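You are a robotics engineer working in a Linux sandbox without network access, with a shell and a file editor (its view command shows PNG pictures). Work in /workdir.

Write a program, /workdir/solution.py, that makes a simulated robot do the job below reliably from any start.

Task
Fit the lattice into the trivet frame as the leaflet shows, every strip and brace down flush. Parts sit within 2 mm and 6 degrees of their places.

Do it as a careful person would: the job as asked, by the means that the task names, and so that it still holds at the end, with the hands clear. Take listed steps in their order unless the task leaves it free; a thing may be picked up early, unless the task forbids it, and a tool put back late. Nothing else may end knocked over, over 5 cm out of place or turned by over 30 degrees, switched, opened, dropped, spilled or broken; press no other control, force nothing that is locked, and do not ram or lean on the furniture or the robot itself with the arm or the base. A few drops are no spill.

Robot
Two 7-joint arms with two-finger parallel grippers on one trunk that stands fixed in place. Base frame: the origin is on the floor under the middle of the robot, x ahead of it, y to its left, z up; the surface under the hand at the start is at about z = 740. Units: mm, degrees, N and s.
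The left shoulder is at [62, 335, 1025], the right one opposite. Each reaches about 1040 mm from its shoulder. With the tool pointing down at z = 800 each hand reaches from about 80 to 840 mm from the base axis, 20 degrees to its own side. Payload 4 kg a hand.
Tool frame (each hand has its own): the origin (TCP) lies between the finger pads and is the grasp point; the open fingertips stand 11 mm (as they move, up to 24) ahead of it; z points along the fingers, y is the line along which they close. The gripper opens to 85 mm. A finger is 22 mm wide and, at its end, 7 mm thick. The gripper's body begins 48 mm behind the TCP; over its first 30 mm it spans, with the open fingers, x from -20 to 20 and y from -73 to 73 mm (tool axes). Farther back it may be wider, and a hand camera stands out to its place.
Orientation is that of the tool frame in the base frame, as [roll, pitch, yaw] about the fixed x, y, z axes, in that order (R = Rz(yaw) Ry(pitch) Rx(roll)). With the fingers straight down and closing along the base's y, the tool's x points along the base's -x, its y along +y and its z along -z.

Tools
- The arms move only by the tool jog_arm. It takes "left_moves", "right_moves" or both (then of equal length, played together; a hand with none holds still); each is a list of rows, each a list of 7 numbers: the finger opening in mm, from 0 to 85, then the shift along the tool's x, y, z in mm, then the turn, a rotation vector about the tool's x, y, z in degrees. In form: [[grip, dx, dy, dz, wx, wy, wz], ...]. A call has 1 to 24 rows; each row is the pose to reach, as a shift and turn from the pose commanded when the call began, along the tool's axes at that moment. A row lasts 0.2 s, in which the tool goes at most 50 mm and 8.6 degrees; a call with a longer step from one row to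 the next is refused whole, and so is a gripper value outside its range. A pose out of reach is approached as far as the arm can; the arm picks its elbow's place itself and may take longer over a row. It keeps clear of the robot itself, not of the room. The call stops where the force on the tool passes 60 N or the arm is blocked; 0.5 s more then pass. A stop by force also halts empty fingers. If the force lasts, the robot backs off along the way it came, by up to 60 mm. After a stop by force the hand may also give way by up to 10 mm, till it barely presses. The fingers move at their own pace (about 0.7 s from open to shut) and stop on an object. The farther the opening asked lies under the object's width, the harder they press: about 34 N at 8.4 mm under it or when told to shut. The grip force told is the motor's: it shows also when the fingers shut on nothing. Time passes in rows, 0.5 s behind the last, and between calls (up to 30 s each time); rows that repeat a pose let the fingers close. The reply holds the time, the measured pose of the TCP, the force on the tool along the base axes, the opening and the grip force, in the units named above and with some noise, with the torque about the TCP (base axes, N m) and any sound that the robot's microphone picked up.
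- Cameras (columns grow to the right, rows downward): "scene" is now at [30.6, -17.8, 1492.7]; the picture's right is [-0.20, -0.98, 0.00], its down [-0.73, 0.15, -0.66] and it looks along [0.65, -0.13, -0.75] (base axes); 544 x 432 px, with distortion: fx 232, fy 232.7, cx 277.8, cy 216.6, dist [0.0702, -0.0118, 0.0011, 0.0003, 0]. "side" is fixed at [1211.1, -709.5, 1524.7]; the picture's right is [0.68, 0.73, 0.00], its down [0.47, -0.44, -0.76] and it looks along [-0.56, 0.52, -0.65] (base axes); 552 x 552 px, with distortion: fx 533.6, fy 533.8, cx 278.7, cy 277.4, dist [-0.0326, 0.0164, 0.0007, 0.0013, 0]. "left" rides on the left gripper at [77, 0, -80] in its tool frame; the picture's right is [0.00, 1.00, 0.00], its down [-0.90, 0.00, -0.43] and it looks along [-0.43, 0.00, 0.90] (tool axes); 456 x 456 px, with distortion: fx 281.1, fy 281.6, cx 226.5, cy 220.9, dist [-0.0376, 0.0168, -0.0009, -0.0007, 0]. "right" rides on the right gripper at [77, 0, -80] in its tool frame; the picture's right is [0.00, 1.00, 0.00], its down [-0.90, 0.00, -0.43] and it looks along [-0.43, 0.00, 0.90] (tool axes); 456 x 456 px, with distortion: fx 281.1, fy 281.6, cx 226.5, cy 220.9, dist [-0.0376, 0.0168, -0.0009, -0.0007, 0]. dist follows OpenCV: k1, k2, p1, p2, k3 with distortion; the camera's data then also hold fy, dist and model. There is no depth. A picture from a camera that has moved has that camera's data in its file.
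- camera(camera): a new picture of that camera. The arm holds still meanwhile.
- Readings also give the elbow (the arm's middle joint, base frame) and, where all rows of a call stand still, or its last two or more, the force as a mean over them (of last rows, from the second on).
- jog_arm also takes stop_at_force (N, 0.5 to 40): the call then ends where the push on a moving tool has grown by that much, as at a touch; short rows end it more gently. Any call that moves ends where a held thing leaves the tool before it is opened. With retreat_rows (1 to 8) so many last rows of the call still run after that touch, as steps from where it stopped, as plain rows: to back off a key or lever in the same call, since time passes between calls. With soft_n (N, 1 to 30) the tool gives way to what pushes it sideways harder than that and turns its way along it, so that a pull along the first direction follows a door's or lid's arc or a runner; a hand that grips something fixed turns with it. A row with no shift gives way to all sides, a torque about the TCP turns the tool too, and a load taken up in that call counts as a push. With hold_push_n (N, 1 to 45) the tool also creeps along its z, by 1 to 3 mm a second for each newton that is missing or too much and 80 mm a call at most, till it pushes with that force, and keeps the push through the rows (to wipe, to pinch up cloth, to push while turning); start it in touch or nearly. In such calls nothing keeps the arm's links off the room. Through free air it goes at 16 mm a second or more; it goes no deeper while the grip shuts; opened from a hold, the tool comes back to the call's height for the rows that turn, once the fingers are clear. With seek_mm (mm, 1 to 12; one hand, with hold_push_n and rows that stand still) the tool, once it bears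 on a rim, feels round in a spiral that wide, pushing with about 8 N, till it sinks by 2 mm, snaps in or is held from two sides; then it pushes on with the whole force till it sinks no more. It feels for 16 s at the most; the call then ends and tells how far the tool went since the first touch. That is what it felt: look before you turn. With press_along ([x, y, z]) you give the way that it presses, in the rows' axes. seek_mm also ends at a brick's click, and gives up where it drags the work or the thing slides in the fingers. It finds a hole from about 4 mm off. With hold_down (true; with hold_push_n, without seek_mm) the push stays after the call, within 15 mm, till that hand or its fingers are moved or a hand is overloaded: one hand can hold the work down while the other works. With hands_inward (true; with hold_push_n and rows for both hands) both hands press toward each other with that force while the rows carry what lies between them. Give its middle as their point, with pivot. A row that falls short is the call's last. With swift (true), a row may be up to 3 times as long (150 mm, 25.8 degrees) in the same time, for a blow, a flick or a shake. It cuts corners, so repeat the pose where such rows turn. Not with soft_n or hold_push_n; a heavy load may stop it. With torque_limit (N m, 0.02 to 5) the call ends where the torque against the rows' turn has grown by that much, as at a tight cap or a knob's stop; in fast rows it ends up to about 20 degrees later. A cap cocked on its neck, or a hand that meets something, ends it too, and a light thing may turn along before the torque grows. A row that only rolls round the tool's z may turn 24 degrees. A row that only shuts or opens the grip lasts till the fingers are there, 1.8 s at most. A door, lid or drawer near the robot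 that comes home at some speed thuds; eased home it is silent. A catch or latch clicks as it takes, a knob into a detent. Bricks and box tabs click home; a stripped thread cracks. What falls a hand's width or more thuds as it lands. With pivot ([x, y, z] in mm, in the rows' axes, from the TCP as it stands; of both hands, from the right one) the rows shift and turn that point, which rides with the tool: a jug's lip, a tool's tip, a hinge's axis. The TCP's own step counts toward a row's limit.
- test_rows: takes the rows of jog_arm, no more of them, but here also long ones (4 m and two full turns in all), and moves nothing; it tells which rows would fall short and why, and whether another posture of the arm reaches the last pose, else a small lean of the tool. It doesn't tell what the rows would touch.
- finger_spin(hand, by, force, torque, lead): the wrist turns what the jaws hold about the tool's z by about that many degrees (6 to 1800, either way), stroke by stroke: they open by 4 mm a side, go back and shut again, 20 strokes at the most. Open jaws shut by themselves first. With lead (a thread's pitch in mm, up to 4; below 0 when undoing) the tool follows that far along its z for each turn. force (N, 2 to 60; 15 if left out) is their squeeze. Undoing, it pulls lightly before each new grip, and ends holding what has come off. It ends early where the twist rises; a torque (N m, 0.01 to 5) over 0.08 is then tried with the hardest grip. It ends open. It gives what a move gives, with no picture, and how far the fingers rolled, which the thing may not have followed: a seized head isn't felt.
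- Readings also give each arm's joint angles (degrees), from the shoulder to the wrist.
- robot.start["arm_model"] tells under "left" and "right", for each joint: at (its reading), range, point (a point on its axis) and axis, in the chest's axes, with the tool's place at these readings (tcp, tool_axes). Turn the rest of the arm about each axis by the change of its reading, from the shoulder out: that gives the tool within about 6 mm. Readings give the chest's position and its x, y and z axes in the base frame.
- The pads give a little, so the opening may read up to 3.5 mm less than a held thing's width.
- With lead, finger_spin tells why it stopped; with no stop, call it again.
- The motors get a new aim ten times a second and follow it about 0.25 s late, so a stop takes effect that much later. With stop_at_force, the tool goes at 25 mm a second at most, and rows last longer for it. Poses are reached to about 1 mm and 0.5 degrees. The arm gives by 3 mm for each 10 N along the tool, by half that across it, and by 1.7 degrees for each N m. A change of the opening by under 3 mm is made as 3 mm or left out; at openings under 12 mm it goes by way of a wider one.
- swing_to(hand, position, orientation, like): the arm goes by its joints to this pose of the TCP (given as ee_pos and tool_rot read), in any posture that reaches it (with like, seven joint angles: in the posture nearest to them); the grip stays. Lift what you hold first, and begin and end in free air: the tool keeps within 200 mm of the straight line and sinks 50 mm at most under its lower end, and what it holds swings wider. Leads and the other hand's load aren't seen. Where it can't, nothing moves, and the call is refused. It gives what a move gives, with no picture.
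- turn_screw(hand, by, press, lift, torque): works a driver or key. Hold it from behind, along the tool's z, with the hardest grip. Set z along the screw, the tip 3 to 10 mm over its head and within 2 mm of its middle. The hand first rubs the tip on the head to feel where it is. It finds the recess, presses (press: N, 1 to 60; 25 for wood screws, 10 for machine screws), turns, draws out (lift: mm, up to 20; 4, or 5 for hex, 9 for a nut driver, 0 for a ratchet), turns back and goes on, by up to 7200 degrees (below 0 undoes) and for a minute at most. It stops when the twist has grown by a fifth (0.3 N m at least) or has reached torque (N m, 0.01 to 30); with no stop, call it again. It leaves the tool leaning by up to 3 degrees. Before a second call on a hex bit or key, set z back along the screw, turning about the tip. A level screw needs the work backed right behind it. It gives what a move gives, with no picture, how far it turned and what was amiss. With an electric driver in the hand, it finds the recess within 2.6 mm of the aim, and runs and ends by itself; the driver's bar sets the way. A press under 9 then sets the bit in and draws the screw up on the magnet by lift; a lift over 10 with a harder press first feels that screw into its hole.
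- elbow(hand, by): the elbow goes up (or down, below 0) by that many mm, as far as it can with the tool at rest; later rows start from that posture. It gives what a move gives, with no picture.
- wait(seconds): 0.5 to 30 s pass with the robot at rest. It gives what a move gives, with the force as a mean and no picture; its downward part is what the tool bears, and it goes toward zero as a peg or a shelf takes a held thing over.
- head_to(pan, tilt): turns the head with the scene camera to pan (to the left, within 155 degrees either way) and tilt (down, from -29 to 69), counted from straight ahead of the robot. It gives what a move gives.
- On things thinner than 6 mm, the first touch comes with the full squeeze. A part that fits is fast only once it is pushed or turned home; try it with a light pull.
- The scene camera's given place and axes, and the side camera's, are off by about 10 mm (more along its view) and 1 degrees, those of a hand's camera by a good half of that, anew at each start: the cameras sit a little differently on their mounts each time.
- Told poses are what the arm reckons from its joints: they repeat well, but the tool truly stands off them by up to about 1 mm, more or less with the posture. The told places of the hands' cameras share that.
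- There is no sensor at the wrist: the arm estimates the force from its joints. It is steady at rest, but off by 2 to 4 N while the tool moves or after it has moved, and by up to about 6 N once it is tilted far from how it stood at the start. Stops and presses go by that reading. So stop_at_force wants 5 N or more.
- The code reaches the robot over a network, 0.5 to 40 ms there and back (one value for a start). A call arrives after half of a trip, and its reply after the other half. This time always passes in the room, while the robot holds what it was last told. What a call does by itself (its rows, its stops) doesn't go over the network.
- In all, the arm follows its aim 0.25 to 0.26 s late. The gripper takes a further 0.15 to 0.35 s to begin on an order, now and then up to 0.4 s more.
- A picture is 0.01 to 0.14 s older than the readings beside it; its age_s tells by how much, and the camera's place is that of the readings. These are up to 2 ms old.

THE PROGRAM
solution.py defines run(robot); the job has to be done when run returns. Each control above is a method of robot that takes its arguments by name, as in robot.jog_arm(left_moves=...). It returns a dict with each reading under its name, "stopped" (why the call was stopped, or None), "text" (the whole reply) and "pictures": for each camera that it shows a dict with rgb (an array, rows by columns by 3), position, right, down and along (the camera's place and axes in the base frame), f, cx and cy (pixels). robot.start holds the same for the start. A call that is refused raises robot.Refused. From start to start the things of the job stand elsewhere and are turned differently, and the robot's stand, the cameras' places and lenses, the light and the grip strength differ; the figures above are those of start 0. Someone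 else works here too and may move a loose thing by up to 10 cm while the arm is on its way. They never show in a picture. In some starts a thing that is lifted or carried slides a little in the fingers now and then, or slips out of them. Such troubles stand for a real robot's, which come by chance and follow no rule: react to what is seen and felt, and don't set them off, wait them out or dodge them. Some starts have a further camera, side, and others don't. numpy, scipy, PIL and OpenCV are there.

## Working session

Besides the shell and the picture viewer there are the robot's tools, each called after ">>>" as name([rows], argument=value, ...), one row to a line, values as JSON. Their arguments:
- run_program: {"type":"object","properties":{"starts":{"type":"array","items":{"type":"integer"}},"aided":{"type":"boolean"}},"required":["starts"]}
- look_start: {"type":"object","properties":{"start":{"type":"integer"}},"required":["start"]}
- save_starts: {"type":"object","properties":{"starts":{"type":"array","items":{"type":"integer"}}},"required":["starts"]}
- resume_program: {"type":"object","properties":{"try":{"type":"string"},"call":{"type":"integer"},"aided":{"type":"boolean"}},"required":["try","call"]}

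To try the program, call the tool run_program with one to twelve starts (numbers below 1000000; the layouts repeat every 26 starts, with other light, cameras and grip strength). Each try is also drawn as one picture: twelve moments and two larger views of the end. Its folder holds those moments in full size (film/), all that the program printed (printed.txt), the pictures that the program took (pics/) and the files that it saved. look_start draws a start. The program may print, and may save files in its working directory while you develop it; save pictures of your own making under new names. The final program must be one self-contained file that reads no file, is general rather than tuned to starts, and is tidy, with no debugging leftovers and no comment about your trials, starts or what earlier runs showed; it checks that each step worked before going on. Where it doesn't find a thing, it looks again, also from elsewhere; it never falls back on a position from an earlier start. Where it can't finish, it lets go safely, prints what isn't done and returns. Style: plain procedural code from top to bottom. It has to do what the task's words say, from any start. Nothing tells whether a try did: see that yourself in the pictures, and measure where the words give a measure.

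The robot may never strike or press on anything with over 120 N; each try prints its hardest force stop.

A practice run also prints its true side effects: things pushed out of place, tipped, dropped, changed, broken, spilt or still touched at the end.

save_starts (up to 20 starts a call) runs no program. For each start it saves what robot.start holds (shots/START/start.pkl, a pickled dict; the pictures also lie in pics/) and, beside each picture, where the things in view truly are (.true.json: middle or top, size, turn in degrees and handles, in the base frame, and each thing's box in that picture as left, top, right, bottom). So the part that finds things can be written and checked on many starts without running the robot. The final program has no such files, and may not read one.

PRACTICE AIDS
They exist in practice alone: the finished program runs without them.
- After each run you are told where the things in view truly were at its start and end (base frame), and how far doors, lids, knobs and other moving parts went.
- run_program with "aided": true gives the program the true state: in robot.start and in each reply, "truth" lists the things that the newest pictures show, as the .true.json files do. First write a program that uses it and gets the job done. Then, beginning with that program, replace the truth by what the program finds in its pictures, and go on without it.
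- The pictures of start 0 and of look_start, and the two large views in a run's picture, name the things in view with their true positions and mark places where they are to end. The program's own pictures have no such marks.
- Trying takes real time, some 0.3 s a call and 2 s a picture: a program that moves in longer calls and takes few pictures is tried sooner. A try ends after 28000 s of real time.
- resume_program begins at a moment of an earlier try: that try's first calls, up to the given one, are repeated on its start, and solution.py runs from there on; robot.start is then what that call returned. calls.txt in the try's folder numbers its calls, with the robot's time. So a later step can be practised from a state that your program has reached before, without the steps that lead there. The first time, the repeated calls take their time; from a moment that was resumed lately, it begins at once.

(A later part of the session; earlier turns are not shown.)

```bash
cd /workdir; cat dev/c_vis.py dev/c_vis2.py
```

```text
# ---------------------------------------------------------------- pictures and edge fitting

def told_pose(picture):
    axes = np.stack([picture["right"], picture["down"], picture["along"]], 1)
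    return pose(picture["position"], Rotation.from_matrix(axes).as_rotvec(degrees=True))


def look(job, hand):
    """A new picture from a hand's camera, with all that is needed to measure in it."""
    picture = job.robot.camera(camera=hand)["pictures"][hand]
    other = OTHER[hand]
    tool = told_pose(picture) @ inv(job.eye[hand])
    return Thing(hand=hand, picture=picture, tool=tool, told=told_pose(picture),
                 image=cv2.GaussianBlur(picture["rgb"].astype(np.float32), (0, 0), 0.7),
                 fingers=placed(tool, finger_boxes(job.read[hand + "_grip_width"])),
                 other_arm=placed(tool_pose(job, other), hand_boxes(job.read[other + "_grip_width"])))


def camera_pose(job, view):
    return view.told @ job.mount[view.hand]


def pixels(view, Q):
    """Pixels of points that are given in the camera's axes."""
    p = view.picture
    depth = np.maximum(Q[..., 2], 1e-3)
    x, y = Q[..., 0] / depth, Q[..., 1] / depth
    k1, k2, p1, p2, k3 = (float(k) for k in p["dist"])
    r = np.minimum(x * x + y * y, 2.0)
    stretch = 1 + r * (k1 + r * (k2 + r * k3))
    return np.stack([p["cx"] + p["f"] * (x * stretch + 2 * p1 * x * y + p2 * (r + 2 * x * x)),
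                     p["cy"] + p["fy"] * (y * stretch + 2 * p2 * x * y + p1 * (r + 2 * y * y))], -1)


def in_sight(job, view, points, blockers=None, border=3, hands=True):
    """Pixels of base-frame points, and which of the points the view shows."""
    camera = camera_pose(job, view)
    at = pixels(view, apply(inv(camera), points))
    shown = ((at > border) & (at < np.array(view.image.shape[1::-1]) - 1 - border)).all(-1)
    B = [grown(view.fingers, job.mount_doubt), grown(view.other_arm, job.mount_doubt + 1)] if hands else [boxes()]
    B.append(leaflet_boxes(job))
    if blockers is not None:
        B.append(blockers)
    shown[shown] = ~hidden(camera[:3, 3], points[shown], np.vstack(B))
    return at, shown


def sample(image, at):
    """The image's values at an array of pixels."""
    flat = at.reshape(-1, 2).astype(np.float32)
    padded = np.resize(flat, (len(flat) // 512 + 1, 512, 2))
    values = cv2.remap(image, padded, None, cv2.INTER_LINEAR, borderMode=cv2.BORDER_REPLICATE)
    return values.reshape((-1,) + image.shape[2:])[:len(flat)].reshape(at.shape[:-1] + image.shape[2:])


def seen_edges(job, view, shape, T, blockers=None):
    """The edge samples of a shape at T that the view shows as clean steps."""
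    edges = shape["edges"]
    camera = camera_pose(job, view)
    sight = apply(inv(T), camera[:3, 3]) - edges[:, :3]
    distance = norm(sight, axis=1)
    facing = np.stack([dot(sight, edges[:, 6:9]), dot(sight, edges[:, 9:12])], 1) / distance[:, None]
    width = facing * edges[:, 12:14] * view.picture["f"] / distance[:, None]
    clean = (width.max(1) > 2.0) & (norm(np.cross(sight, edges[:, 3:6]), axis=1) > 0.25 * distance)
    edges, width = edges[clean], width[clean]
    B = placed(T, grown(shape["solid"], -0.2))
    points = apply(T, edges[:, :3])
    shown = in_sight(job, view, points, B if blockers is None else np.vstack([B, blockers]))[1]
    edges, width = edges[shown], width[shown].min(1)
    outward = edges[:, 6:9] + edges[:, 9:12]
    return Thing(view=view, eye=inv(camera), points=edges[:, :3] - EASED * outward, along=edges[:, 3:6],
                 outward=outward, outline=width < 1.5, weight=np.where((width > 0.3) & (width < 3.0), 0.25, 1.0))


def edge_geometry(seen, T):
    """Pixels and outward normals of seen edge samples, and their shifts per unit of pose change and of swelling."""
    M = seen.eye @ T
    at = pixels(seen.view, apply(M, seen.points))
    shifts = np.stack([pixels(seen.view, apply(M, seen.points + 0.1 * axis)) - at for axis in np.eye(3)], -1) * 10
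    tangent = unit((shifts @ seen.along[..., None])[..., 0])
    normal = tangent[:, ::-1] * (1, -1)
    normal *= np.where(dot(normal, (shifts @ seen.outward[..., None])[..., 0]) < 0, -1, 1)[:, None]
    per_mm = (normal[:, None] @ shifts)[:, 0]
    return at, normal, np.c_[per_mm, np.radians(np.cross(seen.points, per_mm)), dot(per_mm, seen.outward)]


def across(image, at, normal, steps):
    """The image along each normal, averaged a little along the edge."""
    middle = at[:, None] + normal[:, None] * steps[:, None]
    tangent = normal[:, None, ::-1] * (1, -1)
    return sum(sample(image, middle + k * tangent) for k in (-1, 0, 1)) / 3


def step_strength(profile, span):
    """How much of an edge there is, from 0 to 1, between samples that lie `span` apart."""
    logs = np.log(profile[..., :3] + 25)
    change = norm(logs[:, span:] - logs[:, :-span], axis=-1)
    return change / (change + 0.15)


def search_pose(job, views, shape, T, spread, blockers=None):
    """The pose near T, within about `spread`, at which the shape's edges best meet the pictures'."""
    spread = np.array(spread, float)
    gains, slopes = [], []
    steps = np.arange(-30.0, 31.0)
    for view in views:
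        seen = seen_edges(job, view, shape, T, blockers)
        if len(seen.points) > 5:
            some = np.linspace(0, len(seen.points) - 1, min(len(seen.points), 900 // len(views))).astype(int)
            at, normal, slope = (values[some] for values in edge_geometry(seen, T))
            gains.append(step_strength(across(view.image, at, normal, np.r_[-31, steps, 31]), 2))
            slopes.append(slope[:, :6])
    if not gains:
        return T
    gain, slope = np.vstack(gains), np.vstack(slopes)
    gain[:, [0, -1]] = 0.2
    rows = np.arange(len(gain)) * len(steps)
    middle, scatter = np.zeros(6), np.diag(spread ** 2)
    for _ in range(8):
        tries = job.random.multivariate_normal(middle, scatter, 400)
        blur = max(0.3, 0.25 * np.std((tries - middle) @ slope.T))
        smooth = cv2.GaussianBlur(gain, (2 * int(3 * blur) + 3, 1), blur).ravel()
        index = np.clip(tries @ slope.T + 30.5, 0, 60).astype(int)
        scores = smooth[index + rows].mean(1) - 0.002 * ((tries / spread) ** 2).sum(1)
        best = tries[np.argsort(-scores)[:25]]
        middle, scatter = best.mean(0), 1.3 * np.cov(best.T) + 0.05 * scatter
    return nudged(T, middle)


def edge_offsets(seen, T, reach):
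    """How far, in pixels, the picture's edge lies from each sample; with its contrast and the pose's slopes."""
    at, normal, slope = edge_geometry(seen, T)
    steps = np.arange(-reach - 1, reach + 1.1, 0.5)
    profile = across(seen.view.image, at, normal, steps)
    change = norm(profile[:, 2:] - profile[:, :-2], axis=-1)
    before, here, after, steps = change[:, :-2], change[:, 1:-1], change[:, 2:], steps[2:-2]
    peaks = np.where((here >= before) & (here > after), here, 0) * np.exp(-0.5 * (steps / reach) ** 2)
    pick = np.arange(len(at)), peaks.argmax(1)
    fraction = 0.25 * (before - after)[pick] / np.minimum((before - 2 * here + after)[pick], -1e-6)
    contrast = np.where(peaks[pick] > 0, here[pick], 0)
    return steps[pick[1]] + np.clip(fraction, -0.5, 0.5), contrast, slope


def fit_pose(job, views, shape, T, doubt, blockers=None, about=None, reaches=(3, 2, 1.5, 1.5)):
    """Fits a shape's edges to the views, from T on. `doubt` tells how far off `about` (or T) may be."""
    about = T if about is None else about
    prior = 1 / np.r_[doubt, 0.15] ** 2
    seens = [seen_edges(job, view, shape, T, blockers) for view in views]
    seens = [seen for seen in seens if len(seen.points) > 5]
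    if not seens:
        return Thing(pose=T, support=0.0, count=0, firmness=np.diag(prior[:6]))
    trust = np.concatenate([seen.weight for seen in seens])
    for reach in reaches:
        miss, contrast, slope = (np.concatenate(c) for c in zip(*[edge_offsets(seen, T, reach) for seen in seens]))
        drift, step = np.r_[offset(about, T), 0], np.zeros(7)
        for _ in range(4):
            left = miss - slope @ step
            weight = trust * contrast ** 2 / (contrast ** 2 + 60) / (1 + (3 * left / reach) ** 2) ** 2
            firmness = slope.T @ (weight[:, None] * slope) + np.diag(prior)
            step = np.linalg.solve(firmness, slope.T @ (weight * miss) - prior * drift)
        T = nudged(T, step[:6])
    good = (np.abs(miss - slope @ step) < 0.8) & (contrast > 5)
    return Thing(pose=T, support=np.average(good, weights=trust), count=len(good), firmness=inv(inv(firmness)[:6, :6]))


# ---------------------------------------------------------------- finding the large things

AREA = np.array([[330.0, -660.0], [960.0, 660.0]])


def tint(view, weights):
    """A mix of the logarithms of red, green and blue, for each pixel."""
    return np.log(view.image + 20) @ np.array(weights, np.float32)


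def area_points(cell, height):
    x, y = (np.arange(low, high, cell) for low, high in AREA.T)
    return grid(x, y, [height]), (len(x), len(y))


def top_view(job, views, images, height, cell):
    """Mean of the views' images on a level plane over the work area, and where any of them shows it."""
    points, size = area_points(cell, height)
    total, count = np.zeros(len(points), np.float32), np.zeros(len(points), np.float32)
    for view, image in zip(views, images):
        at, shown = in_sight(job, view, points)
        total[shown] += sample(image, at[shown])
        count += shown
    return (total / np.maximum(count, 1)).reshape(size), (count > 0).astype(np.float32).reshape(size)


def find_rectangle(job, values, shown, cell, half, band, turns):
    """Level pose at which a rim of width `band` round a rectangle stands out most in a top view."""
    size = int((norm(half) + 20) / cell)
    around = grid(*[np.arange(-size, size + 1) * cell] * 2, [0])
    best = (-np.inf, None)
    for turn in turns:
        local = apply(pose(turn=(0, 0, -turn)), around)[:, :2].reshape(2 * size + 1, -1, 2)
        beyond = np.abs(local) - half
        depth = -beyond.max(-1)
        rim = (depth > 0) & (depth < band)
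        beside = (depth > -14) & (depth < band + 14) & ~rim
        score = 0
        for side in (beyond[..., 0] > beyond[..., 1], beyond[..., 0] <= beyond[..., 1]):
            means, cover = [], 1
            for region in (rim & side, beside & side):
                kernel = region.astype(np.float32) / region.sum()
                share = cv2.filter2D(shown, -1, kernel, borderType=cv2.BORDER_CONSTANT)
                means.append(cv2.filter2D(values, -1, kernel, borderType=cv2.BORDER_CONSTANT) / (share + 1e-3))
                cover = np.minimum(cover, share)
            score = score + np.sqrt(np.maximum((means[0] - means[1]) * np.clip(2.5 * cover - 0.75, 0, 1), 0)) / 2
        if score.max() ** 2 > best[0]:
            cells = np.array(np.unravel_index(score.argmax(), score.shape))
            best = (score.max() ** 2, pose(np.r_[AREA[0] + cell * cells, job.bench], (0, 0, turn)))
    return best


def find_frame(job, views, least=0.7):
    """Pose of the frame, but for quarter turns, from its reddish rim; None if it isn't in the views."""
    redness = [np.clip(tint(view, (1, -1, 0)), -0.1, 0.45) for view in views]
    fits = []
    for height in job.mount_doubt * np.array([0.0, -1.4, 1.4]):
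        values, shown = top_view(job, views, redness, job.bench + RIM + height, 4.0)
        score, T = find_rectangle(job, values, shown, 4.0, (103, 103), 14, np.arange(-45, 45, 4))
        if score > 0.06:
            doubt = 0.5 + job.mount_doubt / 2
            T = search_pose(job, views, SHAPES["frame"], raised(T, height), (3, 3, doubt, 0.4, 0.4, 1.5))
            fits.append(fit_pose(job, views, SHAPES["frame"], T, (9, 9, 2 * doubt, 2, 2, 4)))
            if fits[-1].support > 0.95 or job.mount_doubt == 0:
                break
    return max([fit for fit in fits if fit.support > least and fit.count > 200], key=lambda fit: fit.support, default=None)


def solve_mounts(job, views, fits):
    """Sets the cameras' true places on the hands and the frame's pose from fits of the frame in single views."""
    seen = [inv(camera_pose(job, view)) @ fit.pose for view, fit in zip(views, fits)]
    arm_doubt = np.diag(np.array([0.4, 0.4, 0.4, 0.06, 0.06, 0.06]) ** 2)
    weights = [np.linalg.cholesky(inv(inv(fit.firmness) + arm_doubt)).T for fit in fits]
    level = pose(np.r_[fits[0].pose[:2, 3], BENCH], (0, 0, heading(fits[0].pose)))

    def unpack(x):
        return {"left": nudged(np.eye(4), x[:6]), "right": nudged(np.eye(4), x[6:12])}, nudged(level, x[12:])

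    def misses(x):
        mount, frame = unpack(x)
        rows = [x[:12] / np.tile((10, 10, 15, 1.5, 1.5, 1.5), 2), x[14:17] / (0.5, 0.05, 0.05)]
        for view, M, weight in zip(views, seen, weights):
            miss = offset(frame, view.told @ mount[view.hand] @ M)
            rows.append(weight @ miss)
        return np.concatenate(rows)

    solved = least_squares(misses, np.zeros(18), loss="soft_l1", f_scale=2.0)
    job.mount, frame = unpack(solved.x)
    job.bench = frame[2, 3]
    job.frame = pose(frame[:3, 3], (0, 0, heading(frame)))
    return np.abs(solved.fun[15:]).reshape(-1, 6).max(1)


def heading(T):
    return np.degrees(np.arctan2(T[1, 0], T[0, 0]))


def find_leaflet(job, views):
    """Pose of the leaflet, which stands facing the frame, from the dark pictures on its sheet."""
    spots = np.array([(-150, 194, 34, 1.0), (-49, 193, 34, 0.45), (52, 193, 34, 0.45), (153, 193, 34, 0.45),
                      (-148, 58, 34, 0.4), (-21, 72, 54, 1.0), (131, 66, 58, 1.0)])
    sheet = grid(np.arange(-198, 199, 18), np.arange(12, 240, 18), [0])
    inside = spots[:, 2] - norm(sheet[:, None, :2] - spots[:, :2], axis=-1)
    ink = (np.clip(0.5 + inside / 16, 0, 1) * spots[:, 3]).max(1)
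    sheet = apply(LEAFLET_FACE, sheet)
    darkness = [cv2.GaussianBlur(-tint(view, (0, 1, 0)), (0, 0), 3.0) for view in views]
    masks = [open_pixels(job, view, boxes()) for view in views]

    def stands(rows):
        turn = pose(job.frame[:3, 3], rows[:, 2:] * UP)
        return turn @ pose(np.c_[-rows[:, 0], rows[:, 1], np.zeros(len(rows))])

    def likeness(rows, some):
        T = stands(rows).astype(np.float32)
        points = sheet[some].astype(np.float32) @ T[:, :3, :3].transpose(0, 2, 1) + T[:, None, :3, 3]
        total, count = np.zeros((2,) + points.shape[:2], np.float32)
        for view, dark, free in zip(views, darkness, masks):
            eye = inv(camera_pose(job, view)).astype(np.float32)
            at = pixels(view, points @ eye[:3, :3].T + eye[:3, 3])
            shown = sample(free, at) > 0.99
            total += shown * sample(dark, at)
            count += shown
        weight = np.minimum(count, 2)
        share = weight / (weight.sum(1, keepdims=True) + 1e-3)
        a, b = (v - dot(v, share)[:, None] for v in (total / np.maximum(count, 1), ink[some]))
        match = dot(a * b, share) / np.sqrt((dot(a * a, share) + 0.02) * (dot(b * b, share) + 0.01))
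        return match * np.sqrt(np.minimum((count > 0).mean(1) / 0.5, 1))

    rows = grid(np.arange(110, 460, 16), np.arange(-250, 251, 20), np.arange(0, 360, 6))
    scores = np.concatenate([likeness(some, slice(0, None, 3)) for some in np.array_split(rows, 12)])
    for scale in (1.0, 0.5, 0.25):
        rows = np.repeat(rows[np.argsort(-scores)[:20]], 60, 0)
        rows += job.random.normal(0, scale * np.array([8, 14, 3]), rows.shape)
        scores = likeness(rows, slice(None))
    return (stands(rows)[scores.argmax()] if scores.max() > 0.6 else None), scores.max()


def open_pixels(job, view, blockers, step=4):
    """1 where the picture shows the room, 0 on its border and where it shows fingers or one of the boxes."""
    height, width = view.image.shape[:2]
    p, camera = view.picture, camera_pose(job, view)
    at = grid(np.arange(0, height, step), np.arange(0, width, step))[:, ::-1] + (step - 1) / 2
    rays = np.c_[np.zeros((len(at), 2)), np.ones(len(at))]
    for _ in range(3):
        rays[:, :2] += (at - pixels(view, rays)) / p["f"]
    B = np.vstack([grown(view.fingers, job.mount_doubt + 1), blockers])
    free = ~hidden(camera[:3, 3], apply(camera, 900 * rays), B)
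    free = cv2.resize(free.reshape(len(range(0, height, step)), -1).astype(np.float32), (width, height))
    free[[0, -1]] = free[:, [0, -1]] = 0
    return free


def square_frame(job, views):
    """Turns the frame's own axes so that x runs between the deep notches, which take the bearers."""
    marks = grid([89.0], (PITCH * np.array([-1, 0, 1])[:, None] + (-8, 0, 8)).ravel(), [14.0])
    depth = [[], []]
    for quarter in range(4):
        T = job.frame @ pose(turn=90 * quarter * UP)
        for view in views:
            at, shown = in_sight(job, view, apply(T, marks))
            facing = unit(apply(inv(T), view.told[:3, 3]) - marks)[:, 0] < -0.35
            light = sample(tint(view, (1, 0, 0)), at).reshape(3, 3)
            depth[quarter % 2] += list((light @ (0.5, -1, 0.5))[(shown & facing).reshape(3, 3).all(1)])
    log("notches", [(len(d), round(float(np.median(d)), 3)) for d in depth])
    if np.median(depth[1]) > np.median(depth[0]):
        job.frame = job.frame @ pose(turn=90 * UP)


def find_boards(job, views):
    """The blue-grey boards on which the parts come, as far as the views show them."""
    blueness = [job.white[view.hand][0] - tint(view, WARMTH) for view in views]
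    values, shown = top_view(job, views, [np.clip(blue, -0.03, 0.15) * (blue < 0.42) for blue in blueness], job.bench + 11, 4.0)
    spots = area_points(4.0, job.bench)[0]
    boards = []
    for kind in ("brace board", "strip board"):
        half = SHAPES[kind]["half"]
        fits, left = [], values.copy()
        for _ in range(3):
            T = find_rectangle(job, left, shown, 4.0, half, 200, np.arange(0, 180, 5))[1]
            left[(np.abs(apply(inv(T), spots)[:, :2]) < half).all(1).reshape(left.shape)] = 0
            near = nearest_views(job, views, T[:3, 3], 5)
            for turn in (0, 90):
                found = search_pose(job, near, SHAPES[kind], T @ pose(turn=(0, 0, turn)), (6, 6, 0.3, 0.1, 0.1, 2))
                fits.append(fit_pose(job, near, SHAPES[kind], found, (5, 5, 0.3, 0.03, 0.03, 3)))
        best = max(fits, key=lambda fit: fit.support * (fit.count > 300))
        log(kind, [round(float(f.support), 2) for f in fits], best.pose[:3, 3], heading(best.pose))
        if best.support > 0.45:
            boards.append(Thing(kind=kind, pose=pose(np.r_[best.pose[:2, 3], job.bench], (0, 0, heading(best.pose)))))
    return boards


# ---------------------------------------------------------------- finding the parts

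WARMTH, REDNESS = (1, 0, -1), (1, -1, 0)
CELL = 2.5
LEVELS = np.arange(2.0, 47, 4)


def learn_white(job, views):
    """Notes the bench's own warmth and redness as each camera sees them."""
    for hand in HANDS:
        colours = np.vstack([view.image[::4, ::4].reshape(-1, 3) for view in views if view.hand == hand])
        bright = np.log(colours[colours[:, 1] >= np.percentile(colours[:, 1], 75)] + 20)
        job.white[hand] = np.median(bright @ np.transpose([WARMTH, REDNESS]), 0)


def nearest_views(job, views, point, count):
    """The views, `count` at most, that show a point from nearest."""
    around = point + grid([-25, 0, 25], [-25, 0, 25], [0])
    worth = [in_sight(job, view, around)[1].mean() / norm(view.told[:3, 3] - point) for view in views]
    return [views[i] for i in np.argsort(worth)[::-1][:count] if worth[i] > 0]


def wood_maps(job, views):
    """Maps, for strips and for braces, of how much unknown wood the views agree on over each spot of the bench."""
    spots, size = area_points(CELL, job.bench)
    total = np.zeros((len(LEVELS), len(spots), 3), np.float32)
    work = placed(job.frame, work_shape(job)["solid"][1:])
    known = np.vstack([grown(work, 1.2), grown(loose_things(job), 1.2), leaflet_boxes(job, 3)])
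    for view in views:
        warm, red = (tint(view, mix) - white for mix, white in zip((WARMTH, REDNESS), job.white[view.hand]))
        cherry = np.clip((red - 0.2) / 0.1, 0, 1)
        free = open_pixels(job, view, np.vstack([known, view.other_arm]), 2) > 0.9
        warm = cv2.GaussianBlur(np.maximum(warm, 0), (0, 0), 1.0)
        pale = np.clip((cv2.morphologyEx(warm, cv2.MORPH_TOPHAT, np.ones((35, 35))) - 0.02) / 0.07, 0, 1)
        image = np.float32(np.dstack([pale * (1 - cherry), cherry, free]) * free[..., None])
        eye = inv(camera_pose(job, view))
        near = np.nonzero(in_sight(job, view, spots + 20 * UP, border=-30, hands=False)[1])[0]
        for level, height in enumerate(LEVELS if len(near) else ()):
            total[level, near] += sample(image, pixels(view, apply(eye, spots[near] + height * UP)))
    agreed = np.clip((total[..., :2] / np.maximum(total[..., 2:], 1.5) - 0.45) / 0.45, 0, 1)
    return agreed.reshape(len(LEVELS), *size, 2).transpose(3, 0, 1, 2)


def best_bar(wood, half):
    """Score, middle and heading of the bar of that half length that stands out most in a map."""
    size = int((half + 14) / CELL)
    around = grid(*[np.arange(-size, size + 1) * CELL] * 2, [0])
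    best = (-np.inf, None, None)
    for turn in np.arange(0, 180, 180 / half):
        along, aside = np.abs(apply(pose(turn=(0, 0, -turn)), around)[:, :2]).T
        core = np.exp(-0.5 * (aside / 2.5) ** 2)
        inside, beyond, beside = core * (along < half), core * (along > half + 4) * (along < half + 14), (np.abs(aside - 15) < 2.5) * (along < half)
        kernel = inside / inside.sum() - 0.3 * beyond / beyond.sum() - 0.4 * beside / beside.sum()
        score = cv2.filter2D(wood, -1, np.float32(kernel.reshape(2 * size + 1, -1)), borderType=cv2.BORDER_CONSTANT)
        if score.max() > best[0]:
            best = (score.max(), AREA[0] + CELL * np.array(np.unravel_index(score.argmax(), score.shape)), turn)
    return best


def evidence(fit):
    return fit.count * (fit.support - 0.6)


def settle(job, views, kind, T, spread, blockers):
    """Searches for a part near T and fits it."""
    T = search_pose(job, views, SHAPES[kind], T, spread, blockers)
    fit = fit_pose(job, views, SHAPES[kind], T, (5, 5, 5, 8, 5, 5), blockers)
    fit.kind = kind
    return fit


def identify(job, views, kinds, middle, turn, heights):
    """The best fit of a part of one of the kinds that lies about there, whichever side is up."""
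    blockers = np.vstack([grown(fixed_things(job), -0.3), loose_things(job)])
    views = nearest_views(job, views, np.r_[middle, job.bench + 15], 4 if "brace" in kinds else 5)
    swing = np.degrees(3 / HALF[kinds[0]][0])
    fits = [settle(job, views, kinds[0], pose(np.r_[middle, job.bench + height], (0, 0, turn)) @ pose(turn=(roll, 0, 0)),
                   (3, 3, 3, 12, 1.3 * swing, 1.3 * swing), blockers) for height in heights for roll in (0, 45, 90, 135)]
    fits = sorted(fits, key=evidence)[-2:]
    rolls = (0,) if "brace" in kinds else (0, 180)
    fits += [settle(job, views, kind, fit.pose @ pose(turn=(roll, 0, 0)), (3, 0.7, 0.7, 4, swing / 2, swing / 3), blockers)
             for fit in fits for kind in kinds for roll in rolls]
    return max(fits, key=evidence)


def rested(job, views, fit, blockers):
    """The fit laid level on the surface under it, if the views bear that out."""
    up = fit.pose[2, :3]
    axis = np.abs(up).argmax()
    levels = job.bench + HALF[fit.kind][axis] + np.array([0, 11, 16.5, RIM])
    level = levels[np.abs(levels - fit.pose[2, 3]).argmin()]
    if axis == 0 or abs(up[axis]) < 0.96 or abs(up[0]) * HALF[fit.kind][0] > 2 or abs(level - fit.pose[2, 3]) > 2.5:
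        return fit
    roll = 90 * np.round(np.degrees(np.arctan2(up[1], up[2])) / 90)
    T = pose(np.r_[fit.pose[:2, 3], level], (0, 0, heading(fit.pose))) @ pose(turn=(roll, 0, 0))
    doubt = np.array([3, 3, 3, 0.01, 0.01, 0.01])
    doubt[[axis, axis + 3]] = 0.01, 3
    laid = fit_pose(job, views, SHAPES[fit.kind], T, doubt, blockers)
    laid.kind = fit.kind
    return laid if laid.support > fit.support - 0.08 else fit


def strip_kind(job, views, fit, blockers):
    """Tells a cross strip from an upturned bearer, and the other way round, by the step at its ends."""
    def ends(kind, T):
        edges = SHAPES[kind]["edges"]
        shape = dict(SHAPES[kind], edges=edges[np.abs(edges[:, 0]) > 87])
        found = [edge_offsets(seen, T, 1.5) for seen in (seen_edges(job, view, shape, T, blockers) for view in views) if len(seen.points)]
        return sum((np.minimum(contrast / 25, 1) * (np.abs(miss) < 0.9) - 0.4).sum() for miss, contrast, _ in found)

    other = Thing(**vars(fit))
    other.kind, other.pose = "cross" if fit.kind == "bearer" else "bearer", fit.pose @ pose(turn=(180, 0, 0))
    log("   ends", [(f.kind, round(f.pose[2, 2]), round(float(ends(f.kind, f.pose)), 1)) for f in (fit, other)])
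    return max((fit, other), key=lambda f: ends(f.kind, f.pose) + 2 * f.pose[2, 2])


def missing(job, kind):
    """How many parts of a kind are neither in place, nor in a hand, nor known to lie somewhere."""
    known = job.loose + [part for part in job.held.values() if part]
    return sum(slot.kind == kind and not slot.filled for slot in job.slots) - sum(part.kind == kind for part in known)


def find_parts(job, views):
    """Adds the parts that the views show, and that aren't known yet, to the loose ones."""
    spots, size = area_points(CELL, job.bench)
    for kinds, wood in zip((("cross", "bearer"), ("brace",)), wood_maps(job, views)):
        half = HALF[kinds[0]][0]
        for _ in range(14):
            if sum(missing(job, kind) for kind in kinds) <= 0:
                break
            score, middle, turn = best_bar(np.minimum(wood.sum(0), 2.5) / 2.5, half)
            if score < 0.2:
                break
            along, aside = np.abs(apply(inv(pose(np.r_[middle, 0], (0, 0, turn))), spots)[:, :2]).T.reshape(2, *size)
            profile = wood[:, (along < half) & (aside < 6)].mean(1)
            height = np.average(LEVELS, weights=profile ** 2 + 1e-9)
            fit = identify(job, views, kinds, middle, turn, [h for h in (5, 12, 20, 28, 35) if abs(h - height) < 12])
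            apart = clearance(grown(part_box(fit), -2)[None], loose_things(job))[0] > 0
            log('  cand', round(score, 2), middle, round(turn), round(height), fit.kind, round(fit.support, 2), fit.count, fit.pose[:3, 3], apart)
            wood[:, (along < half + 3) & (aside < 5)] = 0
            if fit.support > 0.72 and fit.count > 60 and apart:
                job.loose.append(Thing(kind=fit.kind, pose=fit.pose, views=nearest_views(job, views, fit.pose[:3, 3], 3),
                                       checked=False, failures=0))
                along, aside = np.abs(apply(inv(pose(fit.pose[:3, 3], (0, 0, heading(fit.pose)))), spots)[:, :2]).T.reshape(2, *size)
                wood[:, (along < half + 5) & (aside < 6 + 7 * abs(fit.pose[2, 1]))] = 0
```

```bash
cd /workdir; cat dev/d_scan.py dev/e_plan.py
```

```text
# ---------------------------------------------------------------- getting to know the bench

EYE = np.array([77.0, 0.0, -80.0])
AIM = unit(np.array([-0.23, 0.0, 1.0]))


def look_at(job, hand, points, distance, directions=(-UP,), facing=None):
    """Pictures the points from about that distance and one of the directions; None if the hand can't get there."""
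    points = np.atleast_2d(points)
    leans = np.arange(-48, 49, 8)
    stances = grid([0], [0], [0], leans, leans, np.arange(-180, 180, 15))
    stances = stances[norm(stances[:, 3:5], axis=1) < 50]
    T = from_stance(stances)
    T[:, :3, 3] = points.mean(0) - T[:, :3, :3] @ (EYE + distance * AIM)
    askew = norm((T[:, :3, :3] @ AIM)[:, None] - unit(np.array(directions, float)), axis=-1).min(1)
    cost = 900 * askew + 0.3 * effort(job, hand, T)
    if facing is not None:
        cost += 3 * np.abs((stances[:, 5] - facing + 180) % 360 - 180)
    job.opening[hand] = 85.0
    other = arm_now(job, OTHER[hand])
    order = np.argsort(cost)
    order = order[room_in_joints(job, hand, T[order]) > 2][:900]
    order = order[clearance(arm_boxes(job, hand, T[order], 85.0), np.vstack([surroundings(job), grown(other, 12)]), 20.0) > 15][:150]
    screens = np.vstack([placed(tool_pose(job, OTHER[hand]), hand_boxes(job.read[OTHER[hand] + "_grip_width"])), leaflet_boxes(job)])
    for i in order:
        cost[i] += 700 * hidden(apply(T[i], EYE), points, np.vstack([screens, placed(T[i], finger_boxes(85.0))])).mean()
    for goal in T[order[np.argsort(cost[order])][:24:6]]:
        poses = plan_route(job, hand, goal)
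        if poses is not None:
            follow(job, hand, poses)
            return look(job, hand)
    return None


def overview(job):
    """Pictures all round from high above the bench."""
    for hand in HANDS:
        here = tool_pose(job, hand)
        slide(job, hand, raised(here, max(0.0, 1060 - here[2, 3])))
    for hand in sorted(HANDS, key=lambda hand: -SIDE[hand] * job.read[hand + "_ee_pos"][1]):
        stance = to_stance(job.aim[hand])
        travel(job, hand, from_stance(np.r_[480, SIDE[hand] * 380, 1060, 0, 0, stance[5]]))
    views = []
    for hand in HANDS:
        way = SIDE[hand] * np.sign(job.read[hand + "_joint angles"][6])
        for x, y, twist in ((560, 230, 135), (600, 200, 45), (600, 170, -45), (580, 290, -135)):
            travel(job, hand, from_stance(np.array([x, SIDE[hand] * y, 1060, 0, 0, -SIDE[hand] * 20 - way * twist])))
            views.append(look(job, hand))
    return views


def match_cameras(job, views):
    """Works out how the cameras truly sit on the hands from views of the frame."""
    fits = [find_frame(job, [view]) for view in views]
    good = [(view, fit) for view, fit in zip(views, fits) if fit and fit.support > 0.85]
    if not good:
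        raise Trouble("the frame was not found")
    misses = solve_mounts(job, *zip(*good))
    log("mount", len(good), misses, offset(np.eye(4), job.mount["left"]), offset(np.eye(4), job.mount["right"]), job.frame[:3, 3], heading(job.frame))


def circle_frame(job):
    """Close views of the frame from all sides, by both hands."""
    views = []
    for hand in HANDS:
        park(job, OTHER[hand])
        s = SIDE[hand]
        for facing, direction in ((90 * s, (0.3, -0.6 * s, -1)), (0, (0, 0, -1)), (-90 * s, (0.2, 0, -1)), (180, (0.7, -0.2 * s, -1))):
            views.append(look_at(job, hand, job.frame[:3, 3] + RIM * UP, 230, [direction], facing))
    return [view for view in views if view]


def survey(job):
    """Pictures from above of all the bench within reach."""
    views = []
    for hand in HANDS[::-1]:
        park(job, OTHER[hand])
        for row, y in enumerate(SIDE[hand] * np.array([70, 210, 350, 490])):
            for x in (520, 660, 800)[::(-1) ** row]:
                views.append(look_at(job, hand, (x, y, job.bench), 260))
    return [view for view in views if view]


def side_directions(T, slant):
    """Downward directions from which the faces of a part at T show."""
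    across_it = unit(np.cross(UP, T[:3, 0]))
    return [side * slant * across_it - UP for side in (-1, 1)]


def part_points(kind, T):
    return apply(T, np.outer((-1, -0.7, 0.7, 1), HALF[kind] * (1, 0, 0)))


def nearer_hand(job, point):
    """The hand on the side of the point, with the other one out of its way."""
    hand = "left" if point[1] > 0 else "right"
    make_room(job, hand, [from_stance(np.r_[point[:2], job.bench + 120, 0, 0, turn]) for turn in (0, 120, 240)])
    return hand


def forget(job, part):
    job.loose = [other for other in job.loose if other is not part]


def inspect(job, part):
    """Takes a close look at a newly found part, to be sure of its kind and pose; forgets it if it isn't there."""
    hand = nearer_hand(job, part.pose[:3, 3])
    slant = 0.25 + 0.5 * abs(part.pose[2, 2])
    view = look_at(job, hand, part_points(part.kind, part.pose), 135 + 0.6 * HALF[part.kind][0], side_directions(part.pose, slant))
    views = part.views + [view] * 2 if view else part.views
    blockers = np.vstack([grown(fixed_things(job), -0.3), loose_things(job, part)])
    swing = np.degrees(1.5 / HALF[part.kind][0])
    fit = max((settle(job, views, part.kind, part.pose @ pose(turn=(roll, 0, 0)), (1.5, 1, 1, 5, swing, swing), blockers)
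               for roll in (-15, 0, 15)), key=evidence)
    fit = rested(job, views, fit, blockers)
    if fit.kind != "brace":
        fit = strip_kind(job, views, fit, blockers)
    log("inspect", fit.kind, fit.pose[:3, 3], round(heading(fit.pose), 1), fit.pose[2, :3], round(fit.support, 2), view and view.n)
    part.kind, part.pose, part.checked = fit.kind, fit.pose, True
    if fit.support < 0.6:
        forget(job, part)


def take_stock(job, views):
    """Finds and inspects the loose parts that the views show."""
    find_parts(job, views)
    for part in sorted(job.loose, key=lambda part: (part.pose[1, 3] > 0, part.pose[0, 3])):
        if not part.checked:
            inspect(job, part)


def get_bearings(job):
    views = overview(job)
    match_cameras(job, views)
    job.mount_doubt = 3.0
    job.leaflet, score = find_leaflet(job, views)
    log("leaflet", score, job.leaflet[:3, 3], heading(job.leaflet))
    close = circle_frame(job)
    match_cameras(job, views + close)
    job.mount_doubt = 0.0
    square_frame(job, close)
    job.home = job.frame
    views = survey(job)
    learn_white(job, views)
    job.boards = find_boards(job, views)
    take_stock(job, views)


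# ---------------------------------------------------------------- choosing grips

SPARE = 12.0
BACK = 60.0
NEVER = np.inf


def grip_pose(down, closing, tip, lean, width):
    """Tool pose with the fingertips' middle at `tip`, leaning from `down` about the closing direction."""
    return axes_pose(np.cross(closing, down), closing, down, tip) @ pose(turn=(0, lean, 0)) @ pose((0, 0, -fingertip(width)))


def build_grips(kind):
    """The ways to hold a part: tool poses in its own axes, the width between the fingers, and a cost."""
    half, axes = HALF[kind], np.eye(3)
    along = (0, -8, 8) if kind == "brace" else (0, -23, 23, -62, 62)
    ways = [(2, 1, 0.0, along, (0, 6, 12, 20, 30, 42), (11, 6)), (1, 2, 1.0, along, (0, 7, 14, 22), (99, 3))]
    if kind == "brace":
        ways += [(1, 0, 1.0, (0, -4, 4, -8, 8), (0, 6, 12, 20), (99,)), (2, 0, 1.0, (0, -10, 10), (0, 12, 25), (11, 6))]
    rows = []
    for down, closing, base, shifts, leans, depths in ways:
        third = 3 - down - closing
        for side, flip, shift, lean, depth in grid((1, -1), (1, -1), shifts, np.union1d(leans, np.negative(leans)), depths):
            corner = 11 * abs(np.sin(np.radians(lean)))
            reach = min(depth, 2 * half[down] - 0.4 - corner)
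            tip = side * (half[down] - reach) * axes[down] + shift * axes[third]
            cost = base + (abs(lean) / 14) ** 1.5 + 3 * abs(shift) / half[0] + 3 * (depth < depths[0])
            rows.append((grip_pose(-side * axes[down], flip * axes[closing], tip, lean, 2 * half[closing]),
                         2 * half[closing], cost, depth > 50, closing == 1))
    return Thing(**dict(zip(("poses", "width", "cost", "to_floor", "by_faces"), map(np.array, zip(*rows)))))


GRIPS = {kind: build_grips(kind) for kind in HALF}


def backed(T, distance):
    return T @ pose((0, 0, -distance))


def free_space(job, hand, T, openings, things):
    """The gap, up to 4 mm, between the things and the empty hand at each tool pose with its opening."""
    gaps = np.zeros(len(T))
    openings = np.broadcast_to(openings, len(T))
    for opening in np.unique(openings):
        some = openings == opening
        gaps[some] = clearance(np.concatenate([placed(T[some], hand_boxes(opening)), forearm_box(job, hand, T[some])], 1), things, 4.0)
    return gaps


def reach_cost(job, hand, T):
    """What it costs to stand at the tool poses T and a little above them; NEVER where the arm can't."""
    room = np.minimum(room_in_joints(job, hand, T), room_in_joints(job, hand, raised(T, 45)) + 3)
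    return np.where((room > 0) & (T[..., 2, 2] < -0.55), np.maximum(0, 1 - room / 15), NEVER)


def pick_costs(job, hand, part):
    """For each grip: the cost of picking a loose part up with it, the tool pose in the part's axes, the spare opening."""
    grips, things = GRIPS[part.kind], surroundings(job, part)
    best = Thing(cost=np.full(len(grips.cost), NEVER), poses=grips.poses.copy(), spare=np.full(len(grips.cost), SPARE))
    tips = pose(np.outer(fingertip(grips.width), UP))
    for roll, spare in ((0, SPARE), (0, 7), (5, SPARE), (-5, SPARE), (10, SPARE), (-10, SPARE)):
        poses = grips.poses @ tips @ pose(turn=(roll, 0, 0)) @ inv(tips)
        T = part.pose @ poses
        cost = grips.cost + reach_cost(job, hand, T) + 4 * (1 + T[:, 2, 2]) + (SPARE - spare) / 4 + abs(roll) * 0.7
        cost[(cost >= best.cost) | (roll != 0) & ~grips.by_faces] = NEVER
        for back, extra, least in ((0, 0, -0.7), (2.5, spare, 0.8), (25, spare, 2.0)):
            some = np.isfinite(cost)
            gaps = free_space(job, hand, backed(T[some], back), grips.width[some] + extra, things)
            cost[some] += np.where(gaps < least, NEVER, 2 * np.maximum(0, min(back, 1.8) - gaps) * (back > 0))
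        better = cost < best.cost
        best.cost[better], best.poses[better], best.spare[better] = cost[better], poses[better], spare
    return best


def seats_of(slots):
    """Each slot, with each pose in the frame that fills it."""
    turns = [(0, 0, 0), (0, 0, 180), (180, 0, 0), (0, 180, 0)]
    return [(slot, slot.pose @ pose(turn=turn)) for slot in slots for turn in turns[:4 if slot.kind == "brace" else 2]]


def seat_costs(job, hand, kind, poses, slots):
    """Cost of putting a part in with each of the tool poses (rows, in the part's axes) at each seat (columns)."""
    T = job.frame @ np.array([seat for _, seat in seats_of(slots)]) @ poses[:, None]
    cost = reach_cost(job, hand, T) + 8 * (1 + T[..., 2, 2])
    cost[np.abs(poses[:, 1, 1]) < 0.9] = NEVER
    some = np.isfinite(cost)
    cost[some] += np.where(free_space(job, hand, T[some], 2 * HALF[kind][1] + 8, surroundings(job)) < 0.8, NEVER, 0)
    return cost


def placing_costs(job, kind, slots):
    """For each hand, the cost of putting a part into one of the slots with each of the grips."""
    grips = GRIPS[kind]
    return {hand: 2 * grips.cost + seat_costs(job, hand, kind, grips.poses, slots).min(1) for hand in HANDS}


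def taking_costs(kind, giver, grip, width, placing):
    """Cost of each grip for the other hand, when it takes over a part that `giver` holds with `grip`."""
    grips = GRIPS[kind]
    cost, in_the_way = placing[OTHER[giver]].copy(), [(grip, width)]
    if np.isinf(cost).all():
        last = placing[giver].argmin()
        cost = grips.cost + 20 + placing[giver][last]
        in_the_way.append((grips.poses[last], grips.width[last]))
    for other, other_width in in_the_way:
        B = np.vstack([placed(other, hand_boxes(other_width + extra)) for extra in (0, SPARE - 4)])
        for own_width in np.unique(grips.width):
            some = np.isfinite(cost) & (grips.width == own_width)
            gaps = clearance(placed(grips.poses[some], hand_boxes(own_width + SPARE)), B, 8.0)
            cost[some] += np.where(gaps < 3, NEVER, (8 - gaps) / 3)
    return cost


def plan_fetch(job, slots):
    """The best way to pick up a part for one of the slots; None if there is none.

    It goes straight in if it can, else by way of the other hand, else by way of a free spot on the bench.
    """
    kind = slots[0].kind
    grips, placing = GRIPS[kind], placing_costs(job, kind, slots)
    picks = [(part, hand, pick_costs(job, hand, part)) for part in job.loose if part.kind == kind for hand in HANDS]
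    plans = []

    def note(part, hand, pick, grip, onward):
        plans.append(Thing(cost=pick.cost[grip] + onward + 5 * part.failures, part=part, hand=hand, grip=grip,
                           pose=pick.poses[grip], spare=pick.spare[grip]))

    for part, hand, pick in picks:
        grip = (pick.cost + placing[hand]).argmin()
        note(part, hand, pick, grip, placing[hand][grip])
    if all(plan.cost > 14 for plan in plans):
        for part, hand, pick in picks:
            note(part, hand, pick, pick.cost.argmin(), 36)
            order = np.argsort(pick.cost + 3 * (grips.width < 50) * (kind == "brace"))[:np.isfinite(pick.cost).sum()]
            for grip in np.r_[order[:4], order[4:90:6]]:
                onward = taking_costs(kind, hand, grips.poses[grip], grips.width[grip], placing).min()
                note(part, hand, pick, grip, 10 + onward + 4 * (abs(part.pose[2, 2]) > 0.7))
                if onward < 4:
                    break
    return min((plan for plan in plans if np.isfinite(plan.cost)), key=lambda plan: plan.cost, default=None)


def plan_rest(job, hand):
    """A pose for the held part on a free spot of the bench, where it is easy to pick up again."""
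    part = job.held[hand]
    up = -part.pose[2, :3]
    axis = 1 + np.abs(up[1:]).argmax()
    roll = 90 * np.round(np.degrees(np.arctan2(up[1], up[2])) / 90)
    spots = grid(np.arange(440, 800, 25), np.arange(-475, 476, 25), [job.bench + HALF[part.kind][axis]], [0], [0], np.arange(0, 360, 30))
    P = pose(spots[:, :3], spots[:, 3:]) @ pose(turn=(roll, 0, 0))
    T = P @ inv(part.pose)
    cost = reach_cost(job, hand, T) + effort(job, hand, T) / 150 + np.maximum(0, np.abs(spots[:, 1]) - 330) / 30
    cost += np.maximum(0, 25 - room_in_joints(job, hand, from_stance(np.c_[spots[:, :2], spots[:, 2] + 25, spots[:, 3:]]), 360)) / 5
    order = np.argsort(cost)[:np.isfinite(cost).sum()]
    shadow = boxes(np.outer(HALF[part.kind], (-1, 1)))
    things = np.vstack([surroundings(job)[1:], placed(job.home, SHAPES["frame"]["solid"][:1])])
    order = order[clearance(placed(P[order], shadow), things, 30.0) > 28][:300]
    order = order[free_space(job, hand, raised(T[order], 8), 85.0, surroundings(job)) > 3]
    return P[order[:12]]


def plan_meeting(job, giver, costs):
    """The giver's tool pose and the taker's grip for a hand-over, out of the grips with the given costs."""
    part, taker = job.held[giver], OTHER[giver]
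    grips = GRIPS[part.kind]
    places = grid((560, 620, 680), np.arange(-200, 201, 50), job.bench + np.array([130, 180, 240]))
    turns = Rotation.from_quat(job.random.normal(size=(5000, 4))).as_rotvec(degrees=True)
    P = pose(places[job.random.integers(len(places), size=len(turns))], turns)
    room = np.minimum(*[room_in_joints(job, giver, backed(P @ inv(part.pose), back)) for back in (0, BACK)])
    P, room = P[room > 8], room[room > 8]
    A = P @ inv(part.pose)
    over_frame = np.abs(apply(inv(job.frame), P[:, :3, 3])[:, :2]).max(1) < 130
    options = []
    for grip in np.argsort(costs)[:min(6, np.isfinite(costs).sum())]:
        B = P @ grips.poses[grip]
        both = np.min([room] + [room_in_joints(job, taker, backed(B, back)) for back in (0, BACK)], 0)
        cost = costs[grip] + over_frame + P[:, 2, 3] / 100 - np.minimum(both, 30) / 6 + (effort(job, giver, A) + effort(job, taker, B)) / 500
        options += [(cost[i], A[i], B[i], grip) for i in np.argsort(cost + 99 * (both < 8))[:25] if both[i] > 8]
    things = surroundings(job)
    for _, A, B, grip in sorted(options, key=lambda option: option[0]):
        giving = arm_boxes(job, giver, np.array([A, backed(A, BACK)]), 85.0)
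        taking = arm_boxes(job, taker, np.array([B, backed(B, BACK)]), 85.0)
        elbows = clearance(forearm_box(job, giver, A[None]), forearm_box(job, taker, B), 60.0)[0]
        if min(clearance(giving, things, 25.0).min(), clearance(taking, things, 25.0).min()) > 20 and elbows > 50:
            return A, grip
    raise Trouble("no place was found for a hand-over")


def plan_drag(job, goal):
    """Cost, hand and tool pose (in the frame's axes) for sliding the frame to `goal` by its rim."""
    grips = np.array([pose(turn=90 * quarter * UP) @ grip_pose(-UP, np.array([flip, 0, 0]), (96, along, RIM - 12), lean, 14)
                      for quarter, flip, along, lean in grid(range(4), (1, -1), (0, -23, 23, -69, 69), (0, -12, 12, -24, 24))])
    cost = np.abs(grips[:, :2, 3]).min(1) / 40 + 20 * (1 + grips[:, 2, 2])
    lies, plans = job.frame, []
    for hand in HANDS:
        total = cost + effort(job, hand, lies @ grips) / 1000
        for job.frame in (goal, lies):
            total = total + reach_cost(job, hand, job.frame @ grips)
            some = np.isfinite(total)
            total[some] += np.where(free_space(job, hand, job.frame @ grips[some], 14 + SPARE, surroundings(job)) < 1.5, NEVER, 0)
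        plans.append((total.min(), hand, grips[total.argmin()]))
    return min(plans, key=lambda plan: plan[0])


def frame_way_clear(job, goal):
    """Whether the frame can slide straight to `goal` with room to spare."""
    things = [placed(board.pose, SHAPES[board.kind]["solid"][:1]) for board in job.boards]
    outside = [part for part in job.loose if np.abs(apply(inv(job.frame), part.pose[:3, 3])[:2]).max() > 103]
    things = np.vstack(things + [part_box(part) for part in outside] + [leaflet_boxes(job, 10)])
    gaps = clearance(placed(np.array([job.frame] + line(job.frame, goal, 15)), boxes((-103, 103, -103, 103, 0, RIM))), things, 12.0)
    return gaps.min() > min(8, gaps[0] - 1)


def plan_frame_place(job):
    """Where the frame has to lie for the hands to reach all its open slots; None if it can stay."""
    shifts = grid(np.arange(-220, 121, 10), np.arange(-100, 101, 20), [0])
    frames = pose(shifts) @ job.frame
    cost = norm(shifts, axis=1) / 60 + 3 * shifts.any(1)
    for slot in job.slots:
        if not slot.filled:
            grips = GRIPS[slot.kind]
            usable = grips.by_faces & (grips.cost < 3) & (grips.poses[:, 2, 2] < 0)
            if slot.kind == "cross":
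                usable &= np.abs(np.abs((grips.poses @ (0, 0, fingertip(6), 1))[:, 0]) - 23) < 1
            T = frames[:, None] @ slot.pose @ grips.poses[usable]
            supply = sum(part.pose[1, 3] for part in job.loose if part.kind == slot.kind)
            cost += np.min([(2 * grips.cost[usable] + 2 * reach_cost(job, hand, T)).min(1) + 4 * (SIDE[hand] * supply < 0)
                            for hand in HANDS] + [np.full(len(cost), 100)], 0)
    for i in np.argsort(cost):
        if not shifts[i].any():
            return None
        if frame_way_clear(job, frames[i]) and np.isfinite(plan_drag(job, frames[i])[0]):
            return frames[i]
```

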